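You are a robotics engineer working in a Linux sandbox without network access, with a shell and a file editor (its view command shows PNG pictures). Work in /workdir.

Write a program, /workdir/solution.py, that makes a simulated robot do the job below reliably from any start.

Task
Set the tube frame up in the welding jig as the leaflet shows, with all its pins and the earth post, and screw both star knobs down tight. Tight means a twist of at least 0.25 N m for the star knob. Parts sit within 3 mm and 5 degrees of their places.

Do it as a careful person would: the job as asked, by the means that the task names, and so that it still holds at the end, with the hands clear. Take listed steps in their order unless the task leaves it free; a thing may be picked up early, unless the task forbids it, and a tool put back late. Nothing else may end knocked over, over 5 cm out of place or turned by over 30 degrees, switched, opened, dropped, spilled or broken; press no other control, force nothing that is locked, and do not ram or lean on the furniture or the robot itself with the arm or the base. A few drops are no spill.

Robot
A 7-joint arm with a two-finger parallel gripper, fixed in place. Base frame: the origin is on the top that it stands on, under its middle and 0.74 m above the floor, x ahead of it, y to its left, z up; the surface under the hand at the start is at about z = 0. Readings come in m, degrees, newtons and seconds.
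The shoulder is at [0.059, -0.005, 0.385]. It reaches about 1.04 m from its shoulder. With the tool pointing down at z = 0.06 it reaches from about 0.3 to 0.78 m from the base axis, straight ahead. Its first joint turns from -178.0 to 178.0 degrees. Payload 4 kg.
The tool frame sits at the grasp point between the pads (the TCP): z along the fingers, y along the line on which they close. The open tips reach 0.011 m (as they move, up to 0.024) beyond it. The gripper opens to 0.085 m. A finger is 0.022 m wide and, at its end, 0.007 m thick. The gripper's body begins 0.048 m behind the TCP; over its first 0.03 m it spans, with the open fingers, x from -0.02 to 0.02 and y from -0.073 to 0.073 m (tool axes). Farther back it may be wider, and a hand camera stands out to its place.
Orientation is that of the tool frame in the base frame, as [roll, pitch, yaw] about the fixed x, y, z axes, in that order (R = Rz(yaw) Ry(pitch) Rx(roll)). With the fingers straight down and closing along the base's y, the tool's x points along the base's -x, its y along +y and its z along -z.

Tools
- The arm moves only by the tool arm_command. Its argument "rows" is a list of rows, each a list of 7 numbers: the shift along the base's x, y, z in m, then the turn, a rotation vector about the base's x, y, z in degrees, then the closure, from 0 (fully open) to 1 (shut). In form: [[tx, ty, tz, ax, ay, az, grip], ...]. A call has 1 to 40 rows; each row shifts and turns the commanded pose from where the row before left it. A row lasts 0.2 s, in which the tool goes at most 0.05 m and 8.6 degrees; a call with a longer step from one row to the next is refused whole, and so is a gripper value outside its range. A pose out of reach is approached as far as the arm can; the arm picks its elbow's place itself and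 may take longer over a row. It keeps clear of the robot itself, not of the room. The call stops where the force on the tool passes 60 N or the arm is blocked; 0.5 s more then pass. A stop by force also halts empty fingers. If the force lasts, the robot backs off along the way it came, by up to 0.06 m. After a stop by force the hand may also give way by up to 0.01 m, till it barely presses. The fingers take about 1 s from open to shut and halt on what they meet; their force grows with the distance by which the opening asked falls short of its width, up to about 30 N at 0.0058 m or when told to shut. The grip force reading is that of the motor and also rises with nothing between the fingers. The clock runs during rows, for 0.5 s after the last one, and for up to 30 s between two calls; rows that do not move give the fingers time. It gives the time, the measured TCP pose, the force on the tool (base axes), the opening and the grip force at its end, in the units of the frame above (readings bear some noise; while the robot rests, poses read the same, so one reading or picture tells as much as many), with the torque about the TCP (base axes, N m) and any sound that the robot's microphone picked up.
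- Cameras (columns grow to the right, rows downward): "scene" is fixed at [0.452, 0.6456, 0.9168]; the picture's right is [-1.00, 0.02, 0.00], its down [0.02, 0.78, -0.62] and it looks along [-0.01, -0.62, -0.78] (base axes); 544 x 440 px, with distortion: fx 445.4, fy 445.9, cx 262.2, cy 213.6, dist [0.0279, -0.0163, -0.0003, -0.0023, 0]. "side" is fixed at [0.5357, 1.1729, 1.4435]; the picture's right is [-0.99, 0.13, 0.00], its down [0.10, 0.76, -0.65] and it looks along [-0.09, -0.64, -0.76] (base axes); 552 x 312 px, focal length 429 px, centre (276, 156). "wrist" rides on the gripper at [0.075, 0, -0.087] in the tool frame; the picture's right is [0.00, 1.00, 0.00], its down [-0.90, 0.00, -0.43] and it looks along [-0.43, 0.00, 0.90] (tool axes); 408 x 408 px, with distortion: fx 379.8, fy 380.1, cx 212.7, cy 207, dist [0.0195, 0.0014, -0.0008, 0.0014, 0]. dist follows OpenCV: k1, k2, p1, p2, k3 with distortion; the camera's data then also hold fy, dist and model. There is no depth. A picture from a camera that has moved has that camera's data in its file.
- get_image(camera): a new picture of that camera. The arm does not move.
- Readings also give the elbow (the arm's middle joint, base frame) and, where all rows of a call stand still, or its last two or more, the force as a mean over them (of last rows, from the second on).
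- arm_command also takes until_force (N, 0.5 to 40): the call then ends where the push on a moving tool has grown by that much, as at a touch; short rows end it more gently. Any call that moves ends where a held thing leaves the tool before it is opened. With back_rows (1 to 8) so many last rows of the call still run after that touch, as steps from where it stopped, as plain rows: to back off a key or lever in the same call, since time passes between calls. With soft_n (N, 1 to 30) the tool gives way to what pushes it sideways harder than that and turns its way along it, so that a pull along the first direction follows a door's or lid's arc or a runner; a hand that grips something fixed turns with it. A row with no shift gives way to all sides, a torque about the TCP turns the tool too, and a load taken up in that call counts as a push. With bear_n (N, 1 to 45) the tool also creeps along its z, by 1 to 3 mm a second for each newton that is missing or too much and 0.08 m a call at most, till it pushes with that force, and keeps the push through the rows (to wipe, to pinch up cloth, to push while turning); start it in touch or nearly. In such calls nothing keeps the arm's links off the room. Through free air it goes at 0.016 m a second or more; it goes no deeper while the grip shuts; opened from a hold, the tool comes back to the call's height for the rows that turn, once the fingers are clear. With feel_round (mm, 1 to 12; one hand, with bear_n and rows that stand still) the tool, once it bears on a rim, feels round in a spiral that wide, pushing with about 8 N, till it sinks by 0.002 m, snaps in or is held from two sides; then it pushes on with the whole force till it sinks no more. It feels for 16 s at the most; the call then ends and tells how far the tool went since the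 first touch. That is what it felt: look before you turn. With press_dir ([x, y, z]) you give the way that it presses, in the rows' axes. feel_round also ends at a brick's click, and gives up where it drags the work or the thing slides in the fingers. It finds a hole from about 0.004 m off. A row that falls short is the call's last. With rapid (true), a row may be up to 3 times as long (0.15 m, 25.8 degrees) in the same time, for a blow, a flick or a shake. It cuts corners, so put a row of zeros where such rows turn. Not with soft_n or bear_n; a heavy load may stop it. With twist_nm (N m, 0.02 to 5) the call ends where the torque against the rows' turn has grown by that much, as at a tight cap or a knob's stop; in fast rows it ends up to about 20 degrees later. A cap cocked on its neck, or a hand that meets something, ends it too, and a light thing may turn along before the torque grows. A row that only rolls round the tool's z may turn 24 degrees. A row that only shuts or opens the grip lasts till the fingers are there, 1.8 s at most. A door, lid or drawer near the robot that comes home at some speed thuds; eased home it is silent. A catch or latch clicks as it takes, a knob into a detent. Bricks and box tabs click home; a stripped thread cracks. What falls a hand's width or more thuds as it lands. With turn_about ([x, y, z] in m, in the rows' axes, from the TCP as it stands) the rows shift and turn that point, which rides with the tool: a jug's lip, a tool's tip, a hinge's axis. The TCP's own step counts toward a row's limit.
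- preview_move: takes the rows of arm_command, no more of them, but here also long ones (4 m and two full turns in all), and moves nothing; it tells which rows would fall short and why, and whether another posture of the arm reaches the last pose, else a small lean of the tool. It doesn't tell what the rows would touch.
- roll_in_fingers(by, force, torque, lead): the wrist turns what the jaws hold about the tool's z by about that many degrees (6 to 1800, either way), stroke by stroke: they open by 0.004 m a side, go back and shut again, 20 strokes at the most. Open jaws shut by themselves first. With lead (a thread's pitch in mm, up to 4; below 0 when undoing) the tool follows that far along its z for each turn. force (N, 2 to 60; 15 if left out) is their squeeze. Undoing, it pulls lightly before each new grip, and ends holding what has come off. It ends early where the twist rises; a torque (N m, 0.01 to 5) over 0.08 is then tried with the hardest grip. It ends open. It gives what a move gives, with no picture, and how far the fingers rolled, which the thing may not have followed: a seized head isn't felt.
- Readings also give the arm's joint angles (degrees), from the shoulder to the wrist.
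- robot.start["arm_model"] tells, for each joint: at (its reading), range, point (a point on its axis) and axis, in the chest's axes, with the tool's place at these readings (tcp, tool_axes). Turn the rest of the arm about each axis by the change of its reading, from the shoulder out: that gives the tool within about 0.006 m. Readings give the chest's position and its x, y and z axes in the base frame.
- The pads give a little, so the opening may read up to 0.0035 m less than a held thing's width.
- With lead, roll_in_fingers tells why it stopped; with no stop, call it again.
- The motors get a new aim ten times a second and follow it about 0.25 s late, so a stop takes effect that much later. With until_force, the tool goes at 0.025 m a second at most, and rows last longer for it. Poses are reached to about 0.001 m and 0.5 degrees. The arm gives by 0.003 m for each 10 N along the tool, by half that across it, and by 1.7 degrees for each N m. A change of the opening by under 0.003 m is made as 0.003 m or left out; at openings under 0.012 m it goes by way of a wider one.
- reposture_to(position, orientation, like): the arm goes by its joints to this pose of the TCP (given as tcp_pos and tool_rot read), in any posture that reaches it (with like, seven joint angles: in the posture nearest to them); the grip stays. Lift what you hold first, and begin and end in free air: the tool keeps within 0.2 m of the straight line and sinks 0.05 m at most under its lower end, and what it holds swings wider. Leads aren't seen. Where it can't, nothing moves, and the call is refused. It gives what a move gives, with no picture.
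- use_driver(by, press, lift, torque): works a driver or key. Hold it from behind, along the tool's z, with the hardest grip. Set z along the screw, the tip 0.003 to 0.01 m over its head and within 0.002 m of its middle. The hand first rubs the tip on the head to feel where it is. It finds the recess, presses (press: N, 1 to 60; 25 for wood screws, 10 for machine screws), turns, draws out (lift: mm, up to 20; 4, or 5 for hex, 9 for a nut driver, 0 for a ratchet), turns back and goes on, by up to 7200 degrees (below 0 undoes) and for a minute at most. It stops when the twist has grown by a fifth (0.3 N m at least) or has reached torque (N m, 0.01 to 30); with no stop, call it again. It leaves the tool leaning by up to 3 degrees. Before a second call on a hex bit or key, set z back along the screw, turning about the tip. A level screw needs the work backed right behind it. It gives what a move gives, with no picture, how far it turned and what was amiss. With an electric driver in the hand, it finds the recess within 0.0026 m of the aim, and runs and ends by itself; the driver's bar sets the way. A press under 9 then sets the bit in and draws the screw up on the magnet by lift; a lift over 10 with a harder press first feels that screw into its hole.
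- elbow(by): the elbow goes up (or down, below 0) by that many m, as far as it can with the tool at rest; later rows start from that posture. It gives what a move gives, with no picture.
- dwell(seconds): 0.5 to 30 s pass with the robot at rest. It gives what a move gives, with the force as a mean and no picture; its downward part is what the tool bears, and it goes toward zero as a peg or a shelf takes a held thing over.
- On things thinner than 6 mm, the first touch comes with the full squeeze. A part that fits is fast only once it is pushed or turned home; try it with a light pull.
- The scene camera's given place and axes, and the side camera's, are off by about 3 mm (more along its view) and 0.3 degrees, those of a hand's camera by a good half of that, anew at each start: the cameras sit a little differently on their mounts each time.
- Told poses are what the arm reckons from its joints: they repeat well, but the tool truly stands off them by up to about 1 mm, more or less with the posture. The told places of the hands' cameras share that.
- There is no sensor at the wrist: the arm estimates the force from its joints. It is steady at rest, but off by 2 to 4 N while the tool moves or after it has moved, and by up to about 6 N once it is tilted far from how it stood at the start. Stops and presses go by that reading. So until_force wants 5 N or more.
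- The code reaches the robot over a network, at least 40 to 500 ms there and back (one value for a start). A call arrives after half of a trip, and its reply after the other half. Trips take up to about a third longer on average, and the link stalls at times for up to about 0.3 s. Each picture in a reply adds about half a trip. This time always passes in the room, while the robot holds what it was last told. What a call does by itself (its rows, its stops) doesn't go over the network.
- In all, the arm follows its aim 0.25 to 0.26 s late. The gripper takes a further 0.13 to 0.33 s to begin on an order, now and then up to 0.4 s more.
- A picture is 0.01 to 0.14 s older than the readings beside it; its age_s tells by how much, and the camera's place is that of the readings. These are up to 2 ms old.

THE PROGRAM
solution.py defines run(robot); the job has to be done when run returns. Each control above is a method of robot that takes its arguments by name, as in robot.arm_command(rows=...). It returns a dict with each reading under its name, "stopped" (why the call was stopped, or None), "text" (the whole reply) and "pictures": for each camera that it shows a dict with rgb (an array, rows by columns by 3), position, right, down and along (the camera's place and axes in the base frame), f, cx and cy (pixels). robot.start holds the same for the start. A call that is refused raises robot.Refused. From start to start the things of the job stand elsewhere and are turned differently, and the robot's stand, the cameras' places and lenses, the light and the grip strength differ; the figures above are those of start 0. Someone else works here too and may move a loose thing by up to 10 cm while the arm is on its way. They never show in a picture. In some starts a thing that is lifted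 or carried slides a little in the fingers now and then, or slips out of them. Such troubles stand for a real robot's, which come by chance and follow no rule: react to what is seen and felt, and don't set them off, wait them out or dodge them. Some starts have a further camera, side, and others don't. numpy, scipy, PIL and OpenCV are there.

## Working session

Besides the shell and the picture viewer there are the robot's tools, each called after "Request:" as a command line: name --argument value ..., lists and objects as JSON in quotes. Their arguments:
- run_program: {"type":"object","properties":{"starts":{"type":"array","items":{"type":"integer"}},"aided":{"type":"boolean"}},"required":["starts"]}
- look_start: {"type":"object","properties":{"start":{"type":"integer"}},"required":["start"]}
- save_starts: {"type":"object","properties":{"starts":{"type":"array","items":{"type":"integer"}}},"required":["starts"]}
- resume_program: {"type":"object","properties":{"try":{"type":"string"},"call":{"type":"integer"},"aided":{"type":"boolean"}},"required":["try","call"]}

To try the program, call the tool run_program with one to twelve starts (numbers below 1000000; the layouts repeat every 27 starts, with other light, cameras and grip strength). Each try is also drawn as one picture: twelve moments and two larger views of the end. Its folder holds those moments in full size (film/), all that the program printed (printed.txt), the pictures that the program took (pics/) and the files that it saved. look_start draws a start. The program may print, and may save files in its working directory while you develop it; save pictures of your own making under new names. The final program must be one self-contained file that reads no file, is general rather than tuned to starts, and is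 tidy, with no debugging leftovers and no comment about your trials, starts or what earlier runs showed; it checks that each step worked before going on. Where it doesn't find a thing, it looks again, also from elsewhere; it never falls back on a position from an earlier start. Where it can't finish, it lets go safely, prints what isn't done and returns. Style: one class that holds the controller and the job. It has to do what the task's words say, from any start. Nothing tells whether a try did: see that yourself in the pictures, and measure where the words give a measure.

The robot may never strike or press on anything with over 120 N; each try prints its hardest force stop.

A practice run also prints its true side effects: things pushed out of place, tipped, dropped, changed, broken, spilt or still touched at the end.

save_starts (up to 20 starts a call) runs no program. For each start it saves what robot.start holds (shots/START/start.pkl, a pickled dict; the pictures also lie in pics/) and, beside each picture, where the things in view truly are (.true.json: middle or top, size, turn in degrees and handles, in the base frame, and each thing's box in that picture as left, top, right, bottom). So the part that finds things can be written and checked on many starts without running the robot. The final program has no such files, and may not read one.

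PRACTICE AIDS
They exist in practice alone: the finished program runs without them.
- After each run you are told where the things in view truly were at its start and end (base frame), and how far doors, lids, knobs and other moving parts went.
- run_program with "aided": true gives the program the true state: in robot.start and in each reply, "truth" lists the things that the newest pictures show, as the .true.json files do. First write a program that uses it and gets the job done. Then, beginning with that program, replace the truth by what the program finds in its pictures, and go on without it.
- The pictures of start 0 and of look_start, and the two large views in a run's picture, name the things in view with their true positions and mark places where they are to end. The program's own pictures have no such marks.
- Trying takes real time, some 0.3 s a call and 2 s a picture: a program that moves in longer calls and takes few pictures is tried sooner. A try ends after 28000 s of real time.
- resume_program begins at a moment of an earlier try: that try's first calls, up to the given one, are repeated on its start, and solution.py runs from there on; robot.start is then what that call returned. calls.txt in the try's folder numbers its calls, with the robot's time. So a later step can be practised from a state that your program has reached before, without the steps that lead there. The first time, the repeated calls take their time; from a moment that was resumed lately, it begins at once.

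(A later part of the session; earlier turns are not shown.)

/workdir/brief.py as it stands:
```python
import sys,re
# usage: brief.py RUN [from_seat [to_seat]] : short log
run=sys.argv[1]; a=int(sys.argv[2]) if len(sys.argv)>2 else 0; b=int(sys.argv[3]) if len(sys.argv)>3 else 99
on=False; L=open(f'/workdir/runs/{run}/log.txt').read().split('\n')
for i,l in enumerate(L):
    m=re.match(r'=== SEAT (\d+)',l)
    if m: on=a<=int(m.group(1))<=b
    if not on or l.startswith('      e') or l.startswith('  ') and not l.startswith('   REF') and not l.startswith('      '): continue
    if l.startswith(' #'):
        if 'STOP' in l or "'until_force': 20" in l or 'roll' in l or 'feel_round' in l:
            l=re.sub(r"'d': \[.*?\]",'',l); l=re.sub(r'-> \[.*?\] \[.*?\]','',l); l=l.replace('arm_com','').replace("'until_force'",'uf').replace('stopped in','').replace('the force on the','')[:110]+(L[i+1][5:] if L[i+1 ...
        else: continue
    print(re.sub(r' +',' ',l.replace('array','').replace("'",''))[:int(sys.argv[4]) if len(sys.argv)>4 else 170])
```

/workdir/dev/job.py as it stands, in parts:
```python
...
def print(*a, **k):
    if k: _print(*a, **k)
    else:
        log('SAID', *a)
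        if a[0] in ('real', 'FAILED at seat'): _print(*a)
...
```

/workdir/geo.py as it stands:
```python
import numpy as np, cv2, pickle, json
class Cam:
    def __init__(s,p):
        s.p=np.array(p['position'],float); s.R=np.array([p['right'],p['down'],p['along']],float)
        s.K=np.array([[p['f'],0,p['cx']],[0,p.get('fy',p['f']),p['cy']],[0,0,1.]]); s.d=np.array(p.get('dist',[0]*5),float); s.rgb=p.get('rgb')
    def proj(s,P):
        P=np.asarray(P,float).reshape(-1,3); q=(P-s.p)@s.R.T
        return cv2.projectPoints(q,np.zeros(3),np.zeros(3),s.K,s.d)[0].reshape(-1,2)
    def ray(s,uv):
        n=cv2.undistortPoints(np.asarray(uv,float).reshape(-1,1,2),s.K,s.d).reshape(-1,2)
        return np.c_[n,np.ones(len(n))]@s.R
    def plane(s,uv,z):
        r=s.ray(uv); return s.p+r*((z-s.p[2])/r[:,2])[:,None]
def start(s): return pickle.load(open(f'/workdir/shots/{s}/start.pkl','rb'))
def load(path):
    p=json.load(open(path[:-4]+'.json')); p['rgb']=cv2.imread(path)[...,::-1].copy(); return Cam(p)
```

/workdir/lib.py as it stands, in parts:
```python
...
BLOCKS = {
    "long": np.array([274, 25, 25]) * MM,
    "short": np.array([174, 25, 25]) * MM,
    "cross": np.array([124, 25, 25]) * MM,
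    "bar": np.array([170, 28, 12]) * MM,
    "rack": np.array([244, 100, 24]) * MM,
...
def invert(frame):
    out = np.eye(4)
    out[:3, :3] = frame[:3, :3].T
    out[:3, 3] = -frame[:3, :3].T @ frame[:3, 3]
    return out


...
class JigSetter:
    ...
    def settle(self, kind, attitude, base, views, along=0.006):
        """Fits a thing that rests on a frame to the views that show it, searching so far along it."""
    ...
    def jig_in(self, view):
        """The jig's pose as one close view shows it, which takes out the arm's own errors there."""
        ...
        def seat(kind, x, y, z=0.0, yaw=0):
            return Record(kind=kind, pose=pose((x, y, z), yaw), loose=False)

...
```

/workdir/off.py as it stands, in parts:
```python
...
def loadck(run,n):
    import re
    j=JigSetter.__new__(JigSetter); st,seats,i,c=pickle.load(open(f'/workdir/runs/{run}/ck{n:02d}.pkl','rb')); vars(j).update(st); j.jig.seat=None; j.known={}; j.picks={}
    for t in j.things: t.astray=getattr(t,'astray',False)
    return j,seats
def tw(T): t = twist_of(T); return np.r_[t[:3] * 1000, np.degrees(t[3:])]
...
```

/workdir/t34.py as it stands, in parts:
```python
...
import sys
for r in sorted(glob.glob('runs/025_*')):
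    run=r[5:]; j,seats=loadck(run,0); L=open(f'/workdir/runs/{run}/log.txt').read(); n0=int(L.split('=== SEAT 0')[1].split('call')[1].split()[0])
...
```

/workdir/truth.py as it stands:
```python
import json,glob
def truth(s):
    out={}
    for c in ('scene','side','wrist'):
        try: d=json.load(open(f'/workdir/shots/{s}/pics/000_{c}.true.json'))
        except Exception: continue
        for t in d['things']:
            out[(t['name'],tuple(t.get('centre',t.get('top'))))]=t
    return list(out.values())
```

View /workdir/v/a.png

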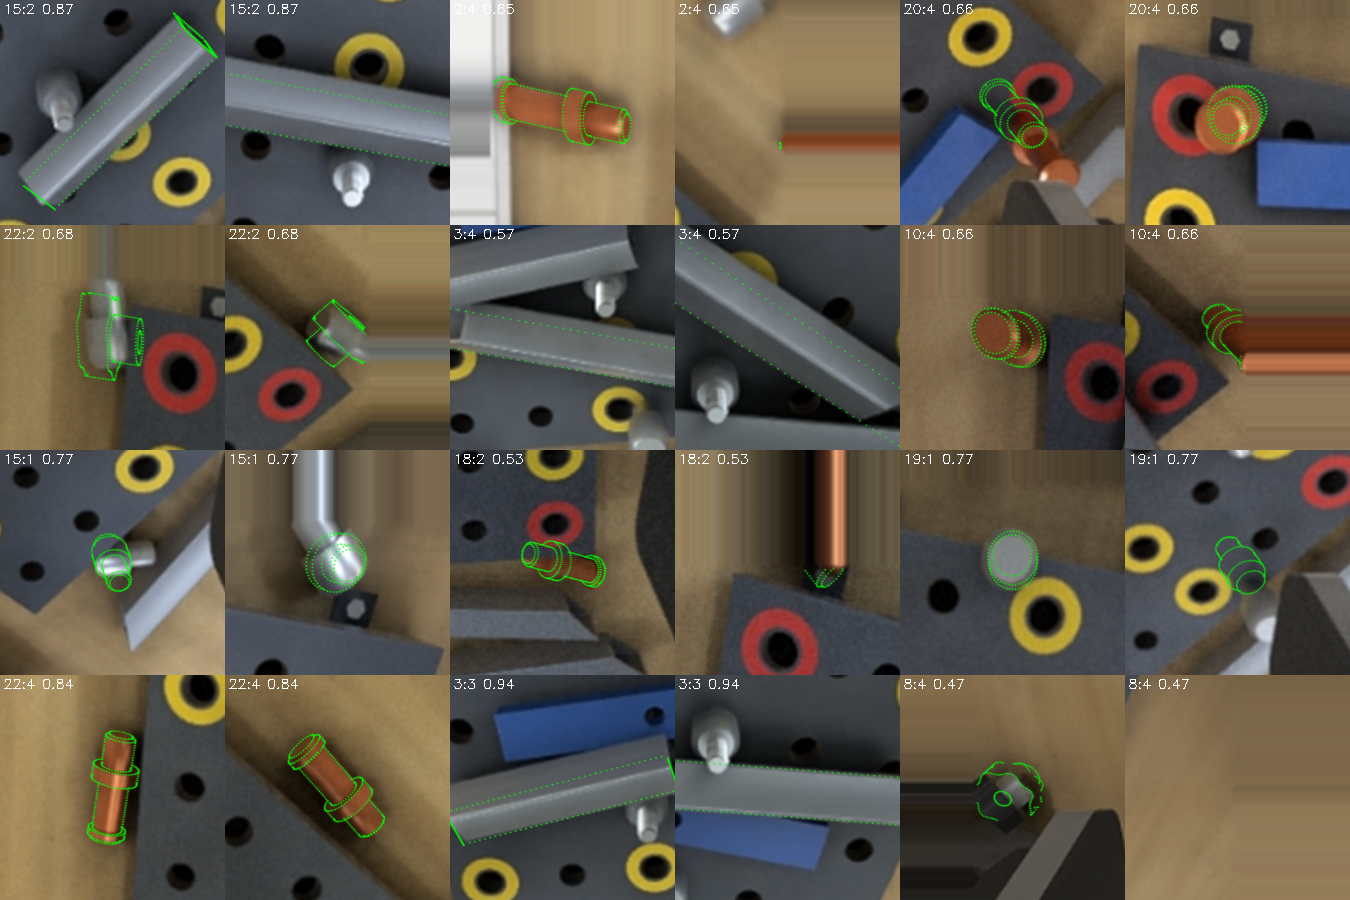

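```bash
cd /workdir; python3 brief.py 025_start4 10 11 150 | grep -v JIG; python3 brief.py 025_start14 10 11 150| grep -v JIG; cat > t42.py <<'E'
from off import *
import sys,re
# re-verify all seats in the station views at some checkpoints
rows=[]
for r in sorted(glob.glob('runs/025_*'))[int(sys.argv[1])::2]:
    for ck in (10,12,14,16,19):
        try: j,seats=loadck(r[5:],ck)
        except Exception: continue
        V=j.references; jig=j.jig_in(V[0]); allt=j.things
        for t in [t for t in allt if t.seat]:
            j.things=[o for o in allt if o is not t]; seated=jig@t.seat.pose
            s=j.settle(t.kind,'upright',seated,V,0.024 if t.kind in BLOCKS else 0.006); o=tw(invert(seated)@s.pose)
            rows.append((t.kind,ck,s.score,abs(o[0]),abs(o[1]),abs(o[5]),r[9:],[x is t.seat for x in seats].index(True)))
        j.things=allt
pickle.dump(rows,open(f'/tmp/rv{sys.argv[1]}.pkl','wb'))
E
export OMP_NUM_THREADS=1; python3 t42.py 0 & python3 t42.py 1; wait; python3 - <<'E'
import pickle,numpy as np
np.set_printoptions(precision=2,suppress=True)
R=pickle.load(open('/tmp/rv0.pkl','rb'))+pickle.load(open('/tmp/rv1.pkl','rb'))
R=[r for r in R if r[6]!='start22']
for k in ('pin','long','short','cross','bar','knob','post'):
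    for ck in (10,12,14,16,19):
        A=np.array([r[2:6] for r in R if r[0]==k and r[1]==ck])
        if len(A): print(k,ck,len(A),'score',np.percentile(A[:,0],[0,50]),'max off',A[:,1:].max(0),'p90',np.percentile(A[:,1:],90,axis=0))
E
```

```text
=== SEAT 10 short [125. 0. 0.] call 243
PLAN 0.1s (short, upright, ([ 337.36, -266.46, -0.77]), seat, cost 0.5, tilt, 0, 0, open 43, hand, ([-42. , 0. , 31.34]), 1)
RELOC 0.0s True short upright [ 336.28 -266.54 -0.77] yaw 175.0 like 0.60
HOLD [ 0.23 0.25 -0.66 0. -1.77 0.02] like 0.53
 #256 t614 {uf: 20, } F [1.8 1.3 5.6] gap 25.0 Tz 0.13 e [ 0.25 -0.35 1.85] [0.2 0.67 0.04]
ENTER True
SEEN True short [0.1 0.94 0.12] 0.75
=== SEAT 11 short [-125. 0. 0.] call 263
PLAN 0.0s (short, upright, ([ 224.72, -391.74, -0.77]), seat, cost 0.3, tilt, 0, 0, open 43, hand, ([-28. , -0. , 31.34]), 1)
RELOC 0.0s True short upright [ 224.42 -391.1 -0.77] yaw -64.7 like 0.66
HOLD [ 0.17 0.2 1.55 -0.01 0.37 0.03] like 0.58
 #277 t663 {uf: 20, } F [ 2.7 0.3 -1.1] gap 25.0 Tz 0.19 e [ 0.2 -0.12 -0.41] [-0.21 -0.07 -0.16]
ENTER True
SEEN False short [2.55 0.43 0.11] 0.65
STRAY 0.0s short []
SAID short: it does not lie in its place
REVIEW 5.5s missing {short: 1}
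SEEN True short [0.77 1.02 0.11] 0.66
=== SEAT 10 short [125. 0. 0.] call 253
PLAN 0.2s (short, upright, ([ 145.35, -392.06, -0.34]), seat, cost 0.5, tilt, 0, 0, open 43, hand, ([-42. , 0. , 31.34]), 1)
RELOC 0.0s True short upright [ 144.57 -392.35 -0.34] yaw 137.7 like 0.59
HOLD [ 0.66 0.14 0. -0.01 0.06 0.01] like 0.54
 #265 t711 {uf: 20, } F [-0.2 0.4 4.9] gap 25.1 Tz -0.03 e [ 0.42 -0.19 1.58] [ 0.09 -0.04 0.02]
ENTER True
SEEN False short [ 2.59 -1.07 -0.22] 0.69
STRAY 0.0s short []
SAID short: it does not lie in its place
REVIEW 2.7s missing {short: 1}
SEEN True short [-1.45 -0.51 -0.33] 0.69
=== SEAT 11 short [-125. 0. 0.] call 283
PLAN 0.2s (short, upright, ([ 74.13, -385.45, -0.34]), seat, cost 0.7, tilt, 0, 0, open 43, hand, ([-28. , -0. , 31.34]), 1)
RELOC 0.0s True short upright [ 74.08 -385.66 -0.34] yaw 135.0 like 0.58
HOLD [ 0.05 -0.04 0.53 -0.01 0.08 0.02] like 0.55
 #296 t791 {uf: 20, } F [ 1. 0.8 -1. ] gap 24.7 Tz -0.01 e [0.01 0.11 0.66] [ 0.01 -0.12 0.01]
ENTER True
SEEN True short [ 2.09 -0.57 0.49] 0.64
pin 10 88 score [0.58 0.65] max off [0.78 1.5  0.  ] p90 [0.58 0.83 0.  ]
pin 12 88 score [0.55 0.64] max off [0.93 1.13 0.  ] p90 [0.43 0.66 0.  ]
pin 14 88 score [0.55 0.65] max off [1.03 1.19 0.  ] p90 [0.57 0.69 0.  ]
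pin 16 88 score [0.58 0.66] max off [0.76 1.3  0.  ] p90 [0.48 0.84 0.  ]
pin 19 80 score [0.56 0.65] max off [1.06 1.18 0.  ] p90 [0.62 0.77 0.  ]
long 10 22 score [0.63 0.66] max off [1.85 1.3  0.25] p90 [1.52 1.11 0.21]
long 12 22 score [0.59 0.7 ] max off [2.44 1.97 0.56] p90 [2.11 1.63 0.25]
long 14 22 score [0.6  0.68] max off [2.15 2.2  0.48] p90 [2.1  1.68 0.3 ]
long 16 22 score [0.59 0.68] max off [2.2  1.84 0.57] p90 [1.97 1.7  0.36]
long 19 20 score [0.58 0.67] max off [2.33 2.1  0.45] p90 [1.75 1.6  0.36]
short 12 22 score [0.56 0.67] max off [2.37 1.16 0.7 ] p90 [1.82 1.14 0.43]
short 14 22 score [0.6  0.67] max off [3.09 1.57 0.47] p90 [2.5  1.28 0.39]
short 16 22 score [0.58 0.67] max off [2.85 1.22 0.54] p90 [1.92 1.16 0.47]
short 19 20 score [0.54 0.68] max off [1.6  1.42 0.42] p90 [1.34 1.2  0.36]
cross 14 22 score [0.65 0.74] max off [1.82 1.04 0.41] p90 [1.64 0.82 0.32]
cross 16 22 score [0.58 0.72] max off [1.34 1.42 0.38] p90 [0.91 1.25 0.32]
cross 19 20 score [0.5  0.72] max off [1.5  1.35 0.36] p90 [1.45 1.19 0.35]
bar 16 22 score [0.67 0.71] max off [1.57 0.68 0.35] p90 [1.19 0.43 0.24]
bar 19 20 score [0.62 0.67] max off [1.89 1.1  0.43] p90 [1.1  0.49 0.3 ]
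knob 19 20 score [0.49 0.56] max off [ 0.49  0.71 49.73] p90 [ 0.31  0.45 34.22]
post 19 10 score [0.54 0.56] max off [0.45 0.44 0.  ] p90 [0.36 0.39 0.  ]
```

```bash
cd /workdir && ls && wc -l src/*
```

```text
__pycache__
brief.py
build.sh
dev
devlib.py
ed.py
geo.py
jig0.py
jigs.json
kn.sh
lib.py
mont.py
off.py
pics
plotall.py
rect.py
res.sh
runs
said.py
shots
solution.py
src
start0
t1.py
t10.py
t11.py
t12.py
t13.py
t14.py
t15.py
t16.py
t17.py
t18.py
t19.py
t2.py
t20.py
t21.py
t22.py
t23.py
t24.py
t25.py
t26.py
t27.py
t28.py
t29.py
t3.py
t30.py
t31.py
t32.py
t33.py
t34.py
t35.py
t36.py
t37.py
t38.py
t39.py
t4.py
t40.py
t41.py
t42.py
t5.py
t6.py
t7.py
t8.py
t9.py
truth.py
v
   213 src/a_head.py
   295 src/b_body.py
    88 src/c_move.py
   236 src/d_view.py
   184 src/e_fit.py
   363 src/f_find.py
   273 src/g_plan.py
   219 src/h_handle.py
    63 src/z_job.py
  1934 total
```

```bash
cd /workdir && cat src/a_head.py src/b_body.py
```

```text
"""Sets a tube frame up in a welding jig: pins, tubes, clamp bars, star knobs, earth post.

Lengths are in metres and angles in degrees. A pose is a 4 x 4 matrix in the base frame.
A part's own frame has its origin in the middle of its foot, z up and x along its length.
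A solid is a convex body, given as rows of planes (nx, ny, nz, d) with n . p + d <= 0 inside.
"""
import itertools
import math
from types import SimpleNamespace as Record

import cv2
import numpy as np
from scipy.linalg import block_diag
from scipy.sparse.csgraph import dijkstra
from scipy.spatial.transform import Rotation

MM = 0.001
UP = np.array([0.0, 0.0, 1.0])

# The jig, in its own frame: the origin is the middle of its top, the red ring is at +x, +y.
JIG_SIZE = np.array([350, 250, 40]) * MM
OUTER_PINS = np.array([(100, -100), (-100, -100), (100, 100), (-100, 100)]) * MM
INNER_PINS = np.array([(100, 0), (150, 0), (-100, 0), (-150, 0)]) * MM
EARTH_HOLE = np.array([150, 100]) * MM
HOLES = np.array([(x, y) for x in range(-150, 151, 50) for y in range(-100, 101, 50)
                  if (abs(x), y) != (50, 0)]) * MM
STUDS = np.array([(50, 0), (-50, 0)]) * MM
SHANK, THREAD, PITCH = 18 * MM, 9 * MM, 1.5 * MM
HOLE_RADIUS, RING_RADII = 8 * MM, (10 * MM, 17 * MM)
LOBES, BORE_RADIUS = 7, 5.1 * MM
STAR_RADIUS, STAR_DEPTH, STAR_STAND = 19.2 * MM, 2.6 * MM, 18 * MM

# Round parts as (radius, height) along their outline; long parts as (length, width, height).
PROFILES = {
    "pin": np.array([(6.3, 0), (7.8, 1.5), (7.8, 18), (12, 18), (12, 32.5), (9, 39)]) * MM,
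    "post": np.array([(6.3, 0), (7.8, 1.5), (7.8, 18), (12, 18), (12, 26), (8, 26), (8, 55),
                      (10, 55), (10, 59), (8, 61)]) * MM,
    "knob": np.array([(10.5, 0), (10.5, 12), (19.2, 12), (19.2, 25.5)]) * MM,
    "stud": np.array([(12, 0), (12, 18), (9, 22), (5, 22), (5, 47)]) * MM,
}
BLOCKS = {
    "long": np.array([274, 25, 25]) * MM,
    "short": np.array([174, 25, 25]) * MM,
    "cross": np.array([124, 25, 25]) * MM,
    "bar": np.array([170, 28, 12]) * MM,
    "rack": np.array([244, 100, 24]) * MM,
}
RACK_HOLES = np.array([(x, y) for x in range(-100, 101, 50) for y in (-27.5, 27.5)]) * MM
MITRED = ("long", "short")
TUBES, TUBE_CORNER, TUBE_WALL = ("long", "short", "cross"), 1.7 * MM, 2 * MM
FURNITURE = ("jig", "leaflet")
PARTS = {"bar": 2, "post": 1, "long": 2, "short": 2, "cross": 2, "knob": 2, "pin": 8}

# The leaflet's easel from the side as (back, up), starting at its front edge, and its width.
EASEL = np.array([(0, 0), (190, 0), (190, 4), (156, 262), (151, 263), (0, 4)]) * MM
EASEL_WIDTH = 420 * MM

# The ways a thing rests: a round one's pitch or a long one's roll, then the height, half length
# and half width of what shows of it from above.
ATTITUDES = {
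    "long": {"upright": (0, 25, 137, 12.5), "lying": (-90, 25, 137, 12.5), "inverted": (90, 25, 137, 12.5)},
    "short": {"upright": (0, 25, 87, 12.5), "lying": (-90, 25, 87, 12.5), "inverted": (90, 25, 87, 12.5)},
    "cross": {"upright": (0, 25, 62, 12.5)},
    "bar": {"upright": (0, 12, 85, 14), "lying": (90, 28, 85, 6)},
    "rack": {"upright": (0, 24, 122, 50)},
    "pin": {"upright": (0, 37, 10, 10), "lying": (90, 17, 19, 9), "inverted": (180, 21, 11, 11)},
    "post": {"upright": (0, 59, 10, 10), "lying": (90, 17, 30, 9), "inverted": (180, 59, 10, 10)},
    "knob": {"upright": (0, 25, 18, 18), "lying": (-90, 27, 11, 17), "inverted": (180, 16, 18, 18)},
}
NEUTRAL, BLUE, COPPER, FOREIGN = range(4)
COLOURS = {"bar": BLUE, "post": COPPER, "rack": FOREIGN}

# Where the fingers go on a resting part: the width between them, the places along the part,
# and how high their lowest corner stays over the surface, the liked values first.
GRIPS = {
    ("pin", "upright"): (24, (0,), (20,)),
    ("pin", "lying"): (24, (10, 6, 13), (2,)),
    ("pin", "inverted"): (24, (0,), (7, 11)),
    ("post", "upright"): (24, (0,), (20,)),
    ("post", "lying"): (24, (-8, -3), (2,)),
    ("post", "inverted"): (24, (0,), (30,)),
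    ("knob", "upright"): (37, (0,), (11,)),
    ("knob", "lying"): (37, (-6,), (6,)),
    ("knob", "inverted"): (37, (0,), (2,)),
    ("long", "upright"): (25, (0, 20, -20, 40, -40), (7, 13, 18)),
    ("short", "upright"): (25, (28, -28, 0, 42, -42), (7, 13, 18)),
    ("cross", "upright"): (25, (28, -28, 0, 42, -42), (7, 13, 18)),
    ("bar", "upright"): (28, (0, 22, -22, 42, -42), (2.5, 5)),
    ("bar", "lying"): (12, (0, 22, -22), (18,)),
    **{(kind, attitude): (25, (0, 20, -20), (18,)) for kind in MITRED for attitude in ("lying", "inverted")},
}
TIPPING = 56
TILTS = (0, 5, -5, 10, -10, 17, -17, 24, -24, 31, -31, 38, -38, 45, -45, 52, -52, 59)
HOVER, PEEK = 85 * MM, 42 * MM

# A part's way into its seat, as offsets (along, outward, up, pitch) from it. A long tube is pushed
# against its pins, a short one comes in from outside the mitres, a cross tube dips one end first.
ENTRIES = {
    "pin": [(0, 0, 22, 0), (0, 0, -1, 0)],
    "post": [(0, 0, 22, 0), (0, 0, -1, 0)],
    "long": [(0, -1.5, 26, 0), (0, -1.5, 1.5, 0), (0, 1.4, 1.5, 0), (0, 1.4, -1, 0)],
    "short": [(0, 2.3, 30, 0), (0, 2.3, 21, 0), (0, 0.2, 18.5, 0), (0, 0.2, -1, 0)],
    "cross": [(-1.2, 0, 32, 2.5), (-1.2, 0, 25, 2.5), (1.2, 0, 25, 2.5), (1, 0, 19, 0), (0, 0, -1, 0)],
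    "bar": [(0, 0, 26, 0), (0, 0, -1, 0)],
    "knob": [(0, 0, 15, 0), (0, 0, 5, 0)],
}

# The twist in N m that a knob has to withstand, and the degrees that the wrist gives for each N m.
TIGHTENING, WRIST_GIVE = 0.4, 1.7
FULL_GAP = 0.0852
PLANES = 14


def pose(place=(0, 0, 0), yaw=0.0, pitch=0.0, roll=0.0):
    """The pose at a place, turned by Rz(yaw) Ry(pitch) Rx(roll)."""
    out = np.eye(4)
    out[:3, :3] = Rotation.from_euler("xyz", [roll, pitch, yaw], degrees=True).as_matrix()
    out[:len(place), 3] = place
    return out


def shifted(frame, shift):
    out = frame.copy()
    out[:3, 3] += shift
    return out


def stepped(frame, shift, turn):
    """A pose after a shift and a turn, given as a rotation vector about the base's axes."""
    out = shifted(frame, shift)
    out[:3, :3] = Rotation.from_rotvec(turn, degrees=True).as_matrix() @ frame[:3, :3]
    return out


def carry(frame, points):
    """Points given in a frame, in that frame's parent."""
    return np.asarray(points) @ frame[:3, :3].T + frame[:3, 3]


def invert(frame):
    out = np.eye(4)
    out[:3, :3] = frame[:3, :3].T
    out[:3, 3] = -frame[:3, :3].T @ frame[:3, 3]
    return out


def twisted(twists):
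    """The pose, or poses, of a shift and a rotation vector in radians."""
    rows = np.reshape(twists, (-1, 6))
    out = np.tile(np.eye(4), (len(rows), 1, 1))
    out[:, :3, :3], out[:, :3, 3] = Rotation.from_rotvec(rows[:, 3:]).as_matrix(), rows[:, :3]
    return out.reshape(*np.shape(twists)[:-1], 4, 4)


def twist_of(frame):
    return np.r_[frame[:3, 3], Rotation.from_matrix(frame[:3, :3]).as_rotvec()]


def adjoint(frame):
    """The matrix that takes a small twist from a frame to that frame's parent."""
    turn = frame[:3, :3]
    return np.block([[turn, np.cross(frame[:3, 3], turn.T).T], [np.zeros((3, 3)), turn]])


def leeway(x, y, z, roll, pitch, yaw, frame=np.eye(4)):
    """The weight matrix for a twist that may be so many mm and degrees along a frame's axes."""
    spread = np.r_[np.array([x, y, z]) * MM, np.radians([roll, pitch, yaw])] + 1e-6
    scaled = adjoint(invert(frame)) / spread[:, None]
    return scaled.T @ scaled


def turn_between(a, b):
    """The rotation vector about the base's axes that turns pose a into pose b."""
    return Rotation.from_matrix(b[:3, :3] @ a[:3, :3].T).as_rotvec(degrees=True)


def bearing(vector):
    return math.degrees(math.atan2(vector[1], vector[0]))


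def heading(angle):
    return np.array([math.cos(math.radians(angle)), math.sin(math.radians(angle)), 0.0])


def wrap(angle):
    return (angle + 180) % 360 - 180


def norm(vectors):
    return np.linalg.norm(vectors, axis=-1)


def unit(vectors):
    return vectors / np.maximum(norm(vectors), 1e-12)[..., None]


def ramp(values, zero, one):
    return ((values - zero) / (one - zero)).clip(0, 1)


def new_thing(kind, frame, attitude="upright", doubt=0.0, score=0.0):
    """What is known of a thing: how it rests, how far that may be off, and its seat once it has one."""
    return Record(kind=kind, pose=frame, attitude=attitude, doubt=doubt, score=score, racked=False, astray=False,
                  seat=None)


class Setback(Exception):
    """A step did not work; the message says why."""


class JigSetter:
    """The controller and the job."""

    # ------------------------------------------------------------------ shapes and clearance

    @staticmethod
    def prism(outline, bottom, top, frame=np.eye(4)):
        """The solid over a convex, anticlockwise outline."""
        outline = np.asarray(outline, float)
        along = unit(np.roll(outline, -1, 0) - outline)
        out = np.c_[along[:, 1], -along[:, 0]]
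        planes = np.tile([0.0, 0.0, 1.0, -top], (PLANES, 1))
        planes[1] = 0, 0, -1, bottom
        planes[2:2 + len(out)] = np.c_[out, np.zeros(len(out)), -(out * outline).sum(1)]
        return planes @ invert(frame)

    def box(self, low, high, frame=np.eye(4)):
        outline = [low[:2], (high[0], low[1]), high[:2], (low[0], high[1])]
        return self.prism(outline, low[2], high[2], frame)

    def drum(self, radius, bottom, top, frame=np.eye(4)):
        angles = np.arange(PLANES - 2) * 2 * np.pi / (PLANES - 2)
        return self.prism(1.02 * radius * np.c_[np.cos(angles), np.sin(angles)], bottom, top, frame)

    @staticmethod
    def outline(kind):
        """A long part seen from above; a mitred tube has its longer side at +y."""
        x, y = BLOCKS[kind][:2] / 2
        cut = 2 * y if kind in MITRED else 0
        return np.array([(cut - x, -y), (x - cut, -y), (x, y), (-x, y)])

    def solids(self, kind, frame, girth=max):
        """The solids that a thing consists of; a taper counts with its girth."""
        if kind in PROFILES:
            steps = itertools.pairwise(PROFILES[kind])
            return [self.drum(girth(a[0], b[0]), a[1], b[1], frame) for a, b in steps if b[1] > a[1]]
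        if kind in BLOCKS:
            return [self.prism(self.outline(kind), 0, BLOCKS[kind][2], frame)]
        if kind == "unseen":
            return [self.box((-2, 0.15, 0), (2, 2, 0.27), frame)]
        if kind == "leaflet":
            return [self.prism(EASEL, -EASEL_WIDTH / 2, EASEL_WIDTH / 2, frame @ pose(yaw=90, roll=90))]
        x, y, height = JIG_SIZE * (0.5, 0.5, 1)
        tabs = [self.box((-x - 0.018, side - 0.011, -height), (x + 0.018, side + 0.011, 0.009 - height),
                         frame) for side in (-0.09, 0.09)]
        studs = [solid for stud in STUDS for solid in self.solids("stud", frame @ pose(stud))]
        return [self.box((-x, -y, -height), (x, y, 0), frame)] + tabs + studs

    def stand(self):
        """The robot's own plate, pedestal, column, and its pole with the head."""
        return [self.box((-0.1, -0.137, 0.068), (0.122, 0.213, 0.102)),
                self.drum(0.125, 0, 0.07),
                self.drum(0.052, 0.1, 0.43, pose(self.shoulder[:2])),
                self.drum(0.035, 0.1, 0.92, pose((-0.06, 0.17))),
                self.box((-0.1, 0.105, 0.76), (0.045, 0.235, 0.93))]

    def obstacles(self, without=(), margin_of_doubt=True):
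        """All solids known to stand in the way."""
        found = self.stand()
        for thing in self.things:
            if not any(thing is other for other in without):
                grown = (0, 0, 0, thing.doubt if margin_of_doubt else 0)
                found += [solid - grown for solid in self.solids(thing.kind, thing.pose)]
        return np.array(found)

    def furniture(self):
        """The solids that stay where they are."""
        return self.obstacles([thing for thing in self.things if thing.kind not in FURNITURE and not thing.seat], False)

    def airspace(self):
        """The obstacles, and a layer over the table and the jig for things that may have moved there."""
        layers = [self.box((-2, -2, -1), (2, 2, self.level + 0.045))]
        if self.calibrated:
            layers.append(self.box(JIG_SIZE * (-0.5, -0.5, 0), JIG_SIZE * (0.5, 0.5, 0.9), self.jig.pose))
        return np.vstack([self.obstacles(), layers])

    def skin(self, kind):
        """Points on a part's surface, in its own frame."""
        if kind in PROFILES:
            ring = np.array([heading(angle) for angle in range(0, 360, 30)])
            return np.vstack([ring * radius + UP * z for radius, z in PROFILES[kind]])
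        if kind == "jig":
            return np.array(list(itertools.product((-0.5, 0.5), (-0.5, 0.5), (-1, 0)))) * JIG_SIZE
        if kind == "leaflet":
            return np.array([(x, *corner) for x in np.linspace(-0.5, 0.5, 9) * EASEL_WIDTH for corner in EASEL])
        corners = self.outline(kind)
        rim = np.vstack([np.linspace(a, b, int(norm(b - a) / 0.012) + 2)
                         for a, b in zip(corners, np.roll(corners, -1, 0))])
        return np.vstack([np.c_[rim, np.full(len(rim), z)] for z in (0, BLOCKS[kind][2])])

    @staticmethod
    def tip_reach(gap):
        """How far the finger tips stand out beyond the TCP at an opening."""
        return math.sqrt(0.05715 ** 2 - (gap / 2 - 0.0049) ** 2) - 0.0323

    def hand_balls(self, gap):
        """Balls (x, y, z, radius) in the tool frame that outline the hand and the wrist."""
        tip = self.tip_reach(gap) / MM
        finger = [(x, y, tip - up, 0) for x in (-11, -5.5, 0, 5.5, 11) for y in (0, 7)
                  for up in (0, 6, 12, 20, 28)]
        finger += [(x, y, tip - up, 0) for x in (-7.5, 0, 7.5)
                   for y, up in ((13, 6), (13, 13), (13.5, 20), (15, 27))]
        finger += [(x, y, tip - up, 5) for x in (-10, 0, 10)
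                   for y, up in ((3, 39), (12, 38), (24, 46), (3, 52))]
        finger = np.array(finger, float) + (0, gap / 2 / MM, 0, 0)
        middle = (gap / 2 / MM + 20 + 56) / 2
        side = [(x, y, z, 12) for x in (-7, 7) for y, z in ((middle, -52), (56, -76), (24, -68))]
        side = np.vstack([finger, side])
        body = [(x, y, -58, 10) for x in (-10, 10) for y in (-10, 10)]
        body += [(-42, y, z, 16) for y in (-6, 6) for z in (-95, -115)]
        body += [(80, y, -100, 19) for y in (-8, 8)] + [(55, 0, -112, 14)]
        body += [(62, y, -149, 23) for y in (-26, 0, 26)]
        body += [(0, 0, -z, 46) for z in (125, 160, 200, 240, 280, 310)]
        return np.vstack([side, side * (1, -1, 1, 1), np.add(body, (0, 0, 0, 3))]) * MM

    def load_balls(self, kind, in_hand):
        points = carry(in_hand, self.skin(kind))
        return np.c_[points, np.zeros(len(points))]

    def clearance(self, tools, balls, solids, floor=True):
        """For each tool pose, the least distance of the balls from the solids, table and wall."""
        tools = np.asarray(tools).reshape(-1, 4, 4)
        points = (tools[:, None, :3, :3] @ balls[None, :, :3, None])[..., 0] + tools[:, None, :3, 3]
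        return self.distance(points, balls[:, 3], solids, floor).min(1)

    def distance(self, points, radii, solids, floor=True):
        """Distances up to 0.05 from balls (poses x balls x 3) to solids, table and wall."""
        least = np.full(points.shape[:2], 0.05)
        if floor:
            least = np.minimum(least, points[..., 2] - self.level - radii)
        if self.table is not None:
            off_table = (points @ self.table[2:6, :3].T + self.table[2:6, 3]).max(-1)
            in_own_room = 0.45 - norm(points[..., :2])
            least = np.minimum(least, np.maximum(-off_table, in_own_room) - radii)
        middles = points.mean(1)
        spread = (norm(points - middles[:, None]) + radii).max(1)
        for solid in solids:
            near = (middles @ solid[:, :3].T + solid[:, 3]).max(-1) < spread + 0.05
            if near.any():
                apart = (solid[:, :3] @ points[near].reshape(-1, 3).T + solid[:, 3:]).max(0)
                least[near] = np.minimum(least[near], apart.reshape(-1, len(radii)) - radii)
        return least

    # ------------------------------------------------------------------ kinematics

    def learn_arm(self):
        start = self.robot.start
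        model = start["arm_model"]
        chest = pose(start["chest position"])
        chest[:3, :3] = np.array(start["chest axes"]).T
        self.home = np.array(model["at"])
        self.limits = np.array(model["range"]).T
        self.pivots = carry(chest, model["point"])
        self.axes = unit(np.array(model["axis"]) @ chest[:3, :3].T)
        tool = pose(model["tcp"])
        tool[:3, :3] = Rotation.from_matrix(np.array(model["tool_axes"]).T).as_matrix()
        self.home_tool = chest @ tool
        self.shoulder = np.array([*self.pivots[0, :2], self.pivots[1, 2]])
        joints = [self.shoulder, self.pivots[3], self.pivots[5], self.home_tool[:3, 3]]
        self.links = norm(np.diff(joints, axis=0))

    def forward(self, joints):
        """Tool poses, elbows and wrists for rows of joint angles."""
        joints = np.atleast_2d(joints)
        chain = np.tile(np.eye(4), (len(joints), 1, 1))
        places = []
        for axis, pivot, turn in zip(self.axes, self.pivots, (joints - self.home).T):
            places.append(chain[:, :3, :3] @ pivot + chain[:, :3, 3])
            step = np.tile(np.eye(4), (len(joints), 1, 1))
            step[:, :3, :3] = Rotation.from_rotvec(turn[:, None] * axis, degrees=True).as_matrix()
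            step[:, :3, 3] = pivot - step[:, :3, :3] @ pivot
            chain = chain @ step
        return chain @ self.home_tool, places[3], places[5]

    def in_reach(self, tools):
        """Whether the wrist is neither too near the shoulder nor too far from it."""
        tools = np.asarray(tools)
        span = norm(tools[..., :3, 3] - tools[..., :3, 2] * self.links[2] - self.shoulder)
        return (span > 0.254) & (span < 0.722)

    def postures(self, tool):
        """Joint angles that reach a tool pose, and how awkward each posture is."""
        if not self.in_reach(tool):
            return np.zeros((0, 7)), np.zeros(0)
        upper, fore, hand = self.links
        wrist = tool[:3, 3] - tool[:3, 2] * hand - self.shoulder
        span = norm(wrist)
        bend = math.acos((span ** 2 - upper ** 2 - fore ** 2) / (2 * upper * fore))
        lift = math.atan2(fore * math.sin(bend), upper + fore * math.cos(bend))
        swivel = np.arange(-48, 49, 6) + 0.01
        aim = Rotation.from_euler("ZY", [math.atan2(wrist[1], wrist[0]), math.acos(wrist[2] / span)])
        arm = (aim * Rotation.from_euler("z", swivel[:, None], degrees=True)
               * Rotation.from_euler("y", -lift))
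        rest = ((arm * Rotation.from_euler("y", bend)).inv()
                * Rotation.from_matrix(tool[:3, :3] @ np.diag([-1.0, -1.0, 1.0])))

        def both_ways(turns):
            m = turns.as_matrix()
            angles = np.degrees([np.arctan2(m[:, 1, 2], m[:, 0, 2]), np.arccos(m[:, 2, 2].clip(-1, 1)),
                                 np.arctan2(m[:, 2, 1], -m[:, 2, 0])]).T
            return angles, angles * (1, -1, 1) + (180, 0, 180)

        bends = np.full(len(swivel), math.degrees(bend))
        joints = np.vstack([np.c_[a, bends, b] for a in both_ways(arm) for b in both_ways(rest)])
        joints = wrap(joints * (1, 1, -1, 1, -1, 1, -1))
        spare = np.array([8, 8, 8, 0, 12, 8, 14])
        fine = ((joints > self.limits[0] + spare) & (joints < self.limits[1] - spare)).all(1)
        fine &= np.abs(joints[:, 2]) < 100
        awkward = ((np.tile(swivel, 4) / 30) ** 2 + (joints[:, 2] / 70) ** 2
                   + (joints[:, 4] / 90) ** 2 + (joints[:, 6] / 125) ** 4
                   + (np.minimum(joints[:, 1] + 8, 0) / 12) ** 2)
        return joints[fine], awkward[fine]

    def arm_clearance(self, joints, solids):
        """The least clearance of upper arm and forearm in each of these postures."""
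        _, elbows, wrists = self.forward(joints)
        shares = np.linspace(0, 1, 7)[:, None]
        links = np.concatenate([self.shoulder + (elbows - self.shoulder)[:, None] * shares[3:],
                                elbows[:, None] + (wrists - elbows)[:, None] * shares[1:]], 1)
        radii = np.array([50, 52, 60, 70, 60, 50, 45, 45, 50, 55]) * MM
        return self.distance(links, radii, solids).min(1)

    def easiest(self, tool, near=None, count=1):
        """The best postures for a tool pose that keep the arm off its stand, with their costs."""
        joints, cost = self.postures(tool)
        if len(joints):
            room = self.arm_clearance(joints, self.stand())
            joints, cost = joints[room > 0.012], (cost + 40 * (0.05 - room))[room > 0.012]
            if near is not None:
                cost = cost + np.abs(joints - near).sum(1) / 150
        order = np.argsort(cost)[:3 * count:3]
        return joints[order], cost[order]

    def moving_balls(self):
        balls = self.hand_balls(self.gap)
        if self.held:
            balls = np.vstack([balls, self.load_balls(self.held.kind, self.held.in_hand)])
        return balls

    def detours(self, here, end, scatter):
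        """Postures to go by: over both ends of a way, round the stand, and some at random."""
        stops = []
        for joints in (here, end):
            tool = self.forward(joints)[0][0]
            offset = (tool[:3, 3] - self.shoulder) * (1, 1, 0)
            for rise, share in ((0.07, 0), (0.13, 0.3), (0.2, 1), (0, 0.6)):
                inward = (unit(offset) * 0.42 - offset) * share
                stops += list(self.easiest(shifted(tool, UP * rise + inward), joints, 2)[0])
            stops += list(joints + self.dice.normal(size=(scatter, 7)) * (30, 15, 30, 12, 20, 12, 20))
        for side, spin, (out, height) in itertools.product(range(-150, 91, 30), (here[6], end[6]),
                                                           ((0.3, 0.2), (0.42, 0.22), (0.42, 0.33))):
            hub = self.shoulder * (1, 1, 0) + heading(side) * out + UP * height
            stops += list(self.easiest(pose(hub, side + spin, roll=180))[0])
        stops = np.array(stops).reshape(-1, 7)
        return stops[((stops > self.limits[0] + 4) & (stops < self.limits[1] - 4)).all(1)]

    def route(self, goal, barred=()):
        """Postures that lead to a tool pose clear of everything, not through the barred ones."""
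        balls, solids = self.moving_balls(), self.airspace()
        here = np.array(self.reading["joint angles"])

        def rooms(joints):
            return self.arm_clearance(joints, solids), self.clearance(self.forward(joints)[0], balls, solids)

        def free(a, b):
            steps = np.linspace(a, b, int(np.abs(b - a).max() / 2.5) + 3)
            if any(np.abs(steps[1:] - joints).max(1).min() < 3 for joints in barred):
                return False
            return all(room.min() >= min(wanted, room[0] - 0.001, room[-1] - 0.001)
                       for room, wanted in zip(rooms(steps), (0.008, 0.02)))

        ends, extra = self.easiest(goal, here, 3)
        if not len(ends):
            raise Setback("the place is out of reach")
        if free(here, ends[0]):
            return [ends[0]]
        for scatter in (0, 60):
            stops = self.detours(here, ends[0], scatter)
            arm, hand = rooms(stops)
            nodes = np.vstack([here, ends, stops[(arm > 0.01) & (hand > 0.02)]])
            costs = np.abs(nodes[:, None] - nodes).max(-1) + 25
            passed = set()
            for _ in range(400):
                lengths, before = dijkstra(costs, indices=0, return_predecessors=True)
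                totals = lengths[1:1 + len(ends)] + 60 * extra
                if not np.isfinite(totals.min()):
                    break
                way = [1 + int(np.argmin(totals))]
                while way[0] != 0:
                    way.insert(0, before[way[0]])
                for a, b in itertools.pairwise(way):
                    if (a, b) not in passed and not free(nodes[a], nodes[b]):
                        costs[a, b] = costs[b, a] = np.inf
                        break
                    passed.add((a, b))
                else:
                    return list(nodes[way[1:]])
        raise Setback("no clear way to the place")
```

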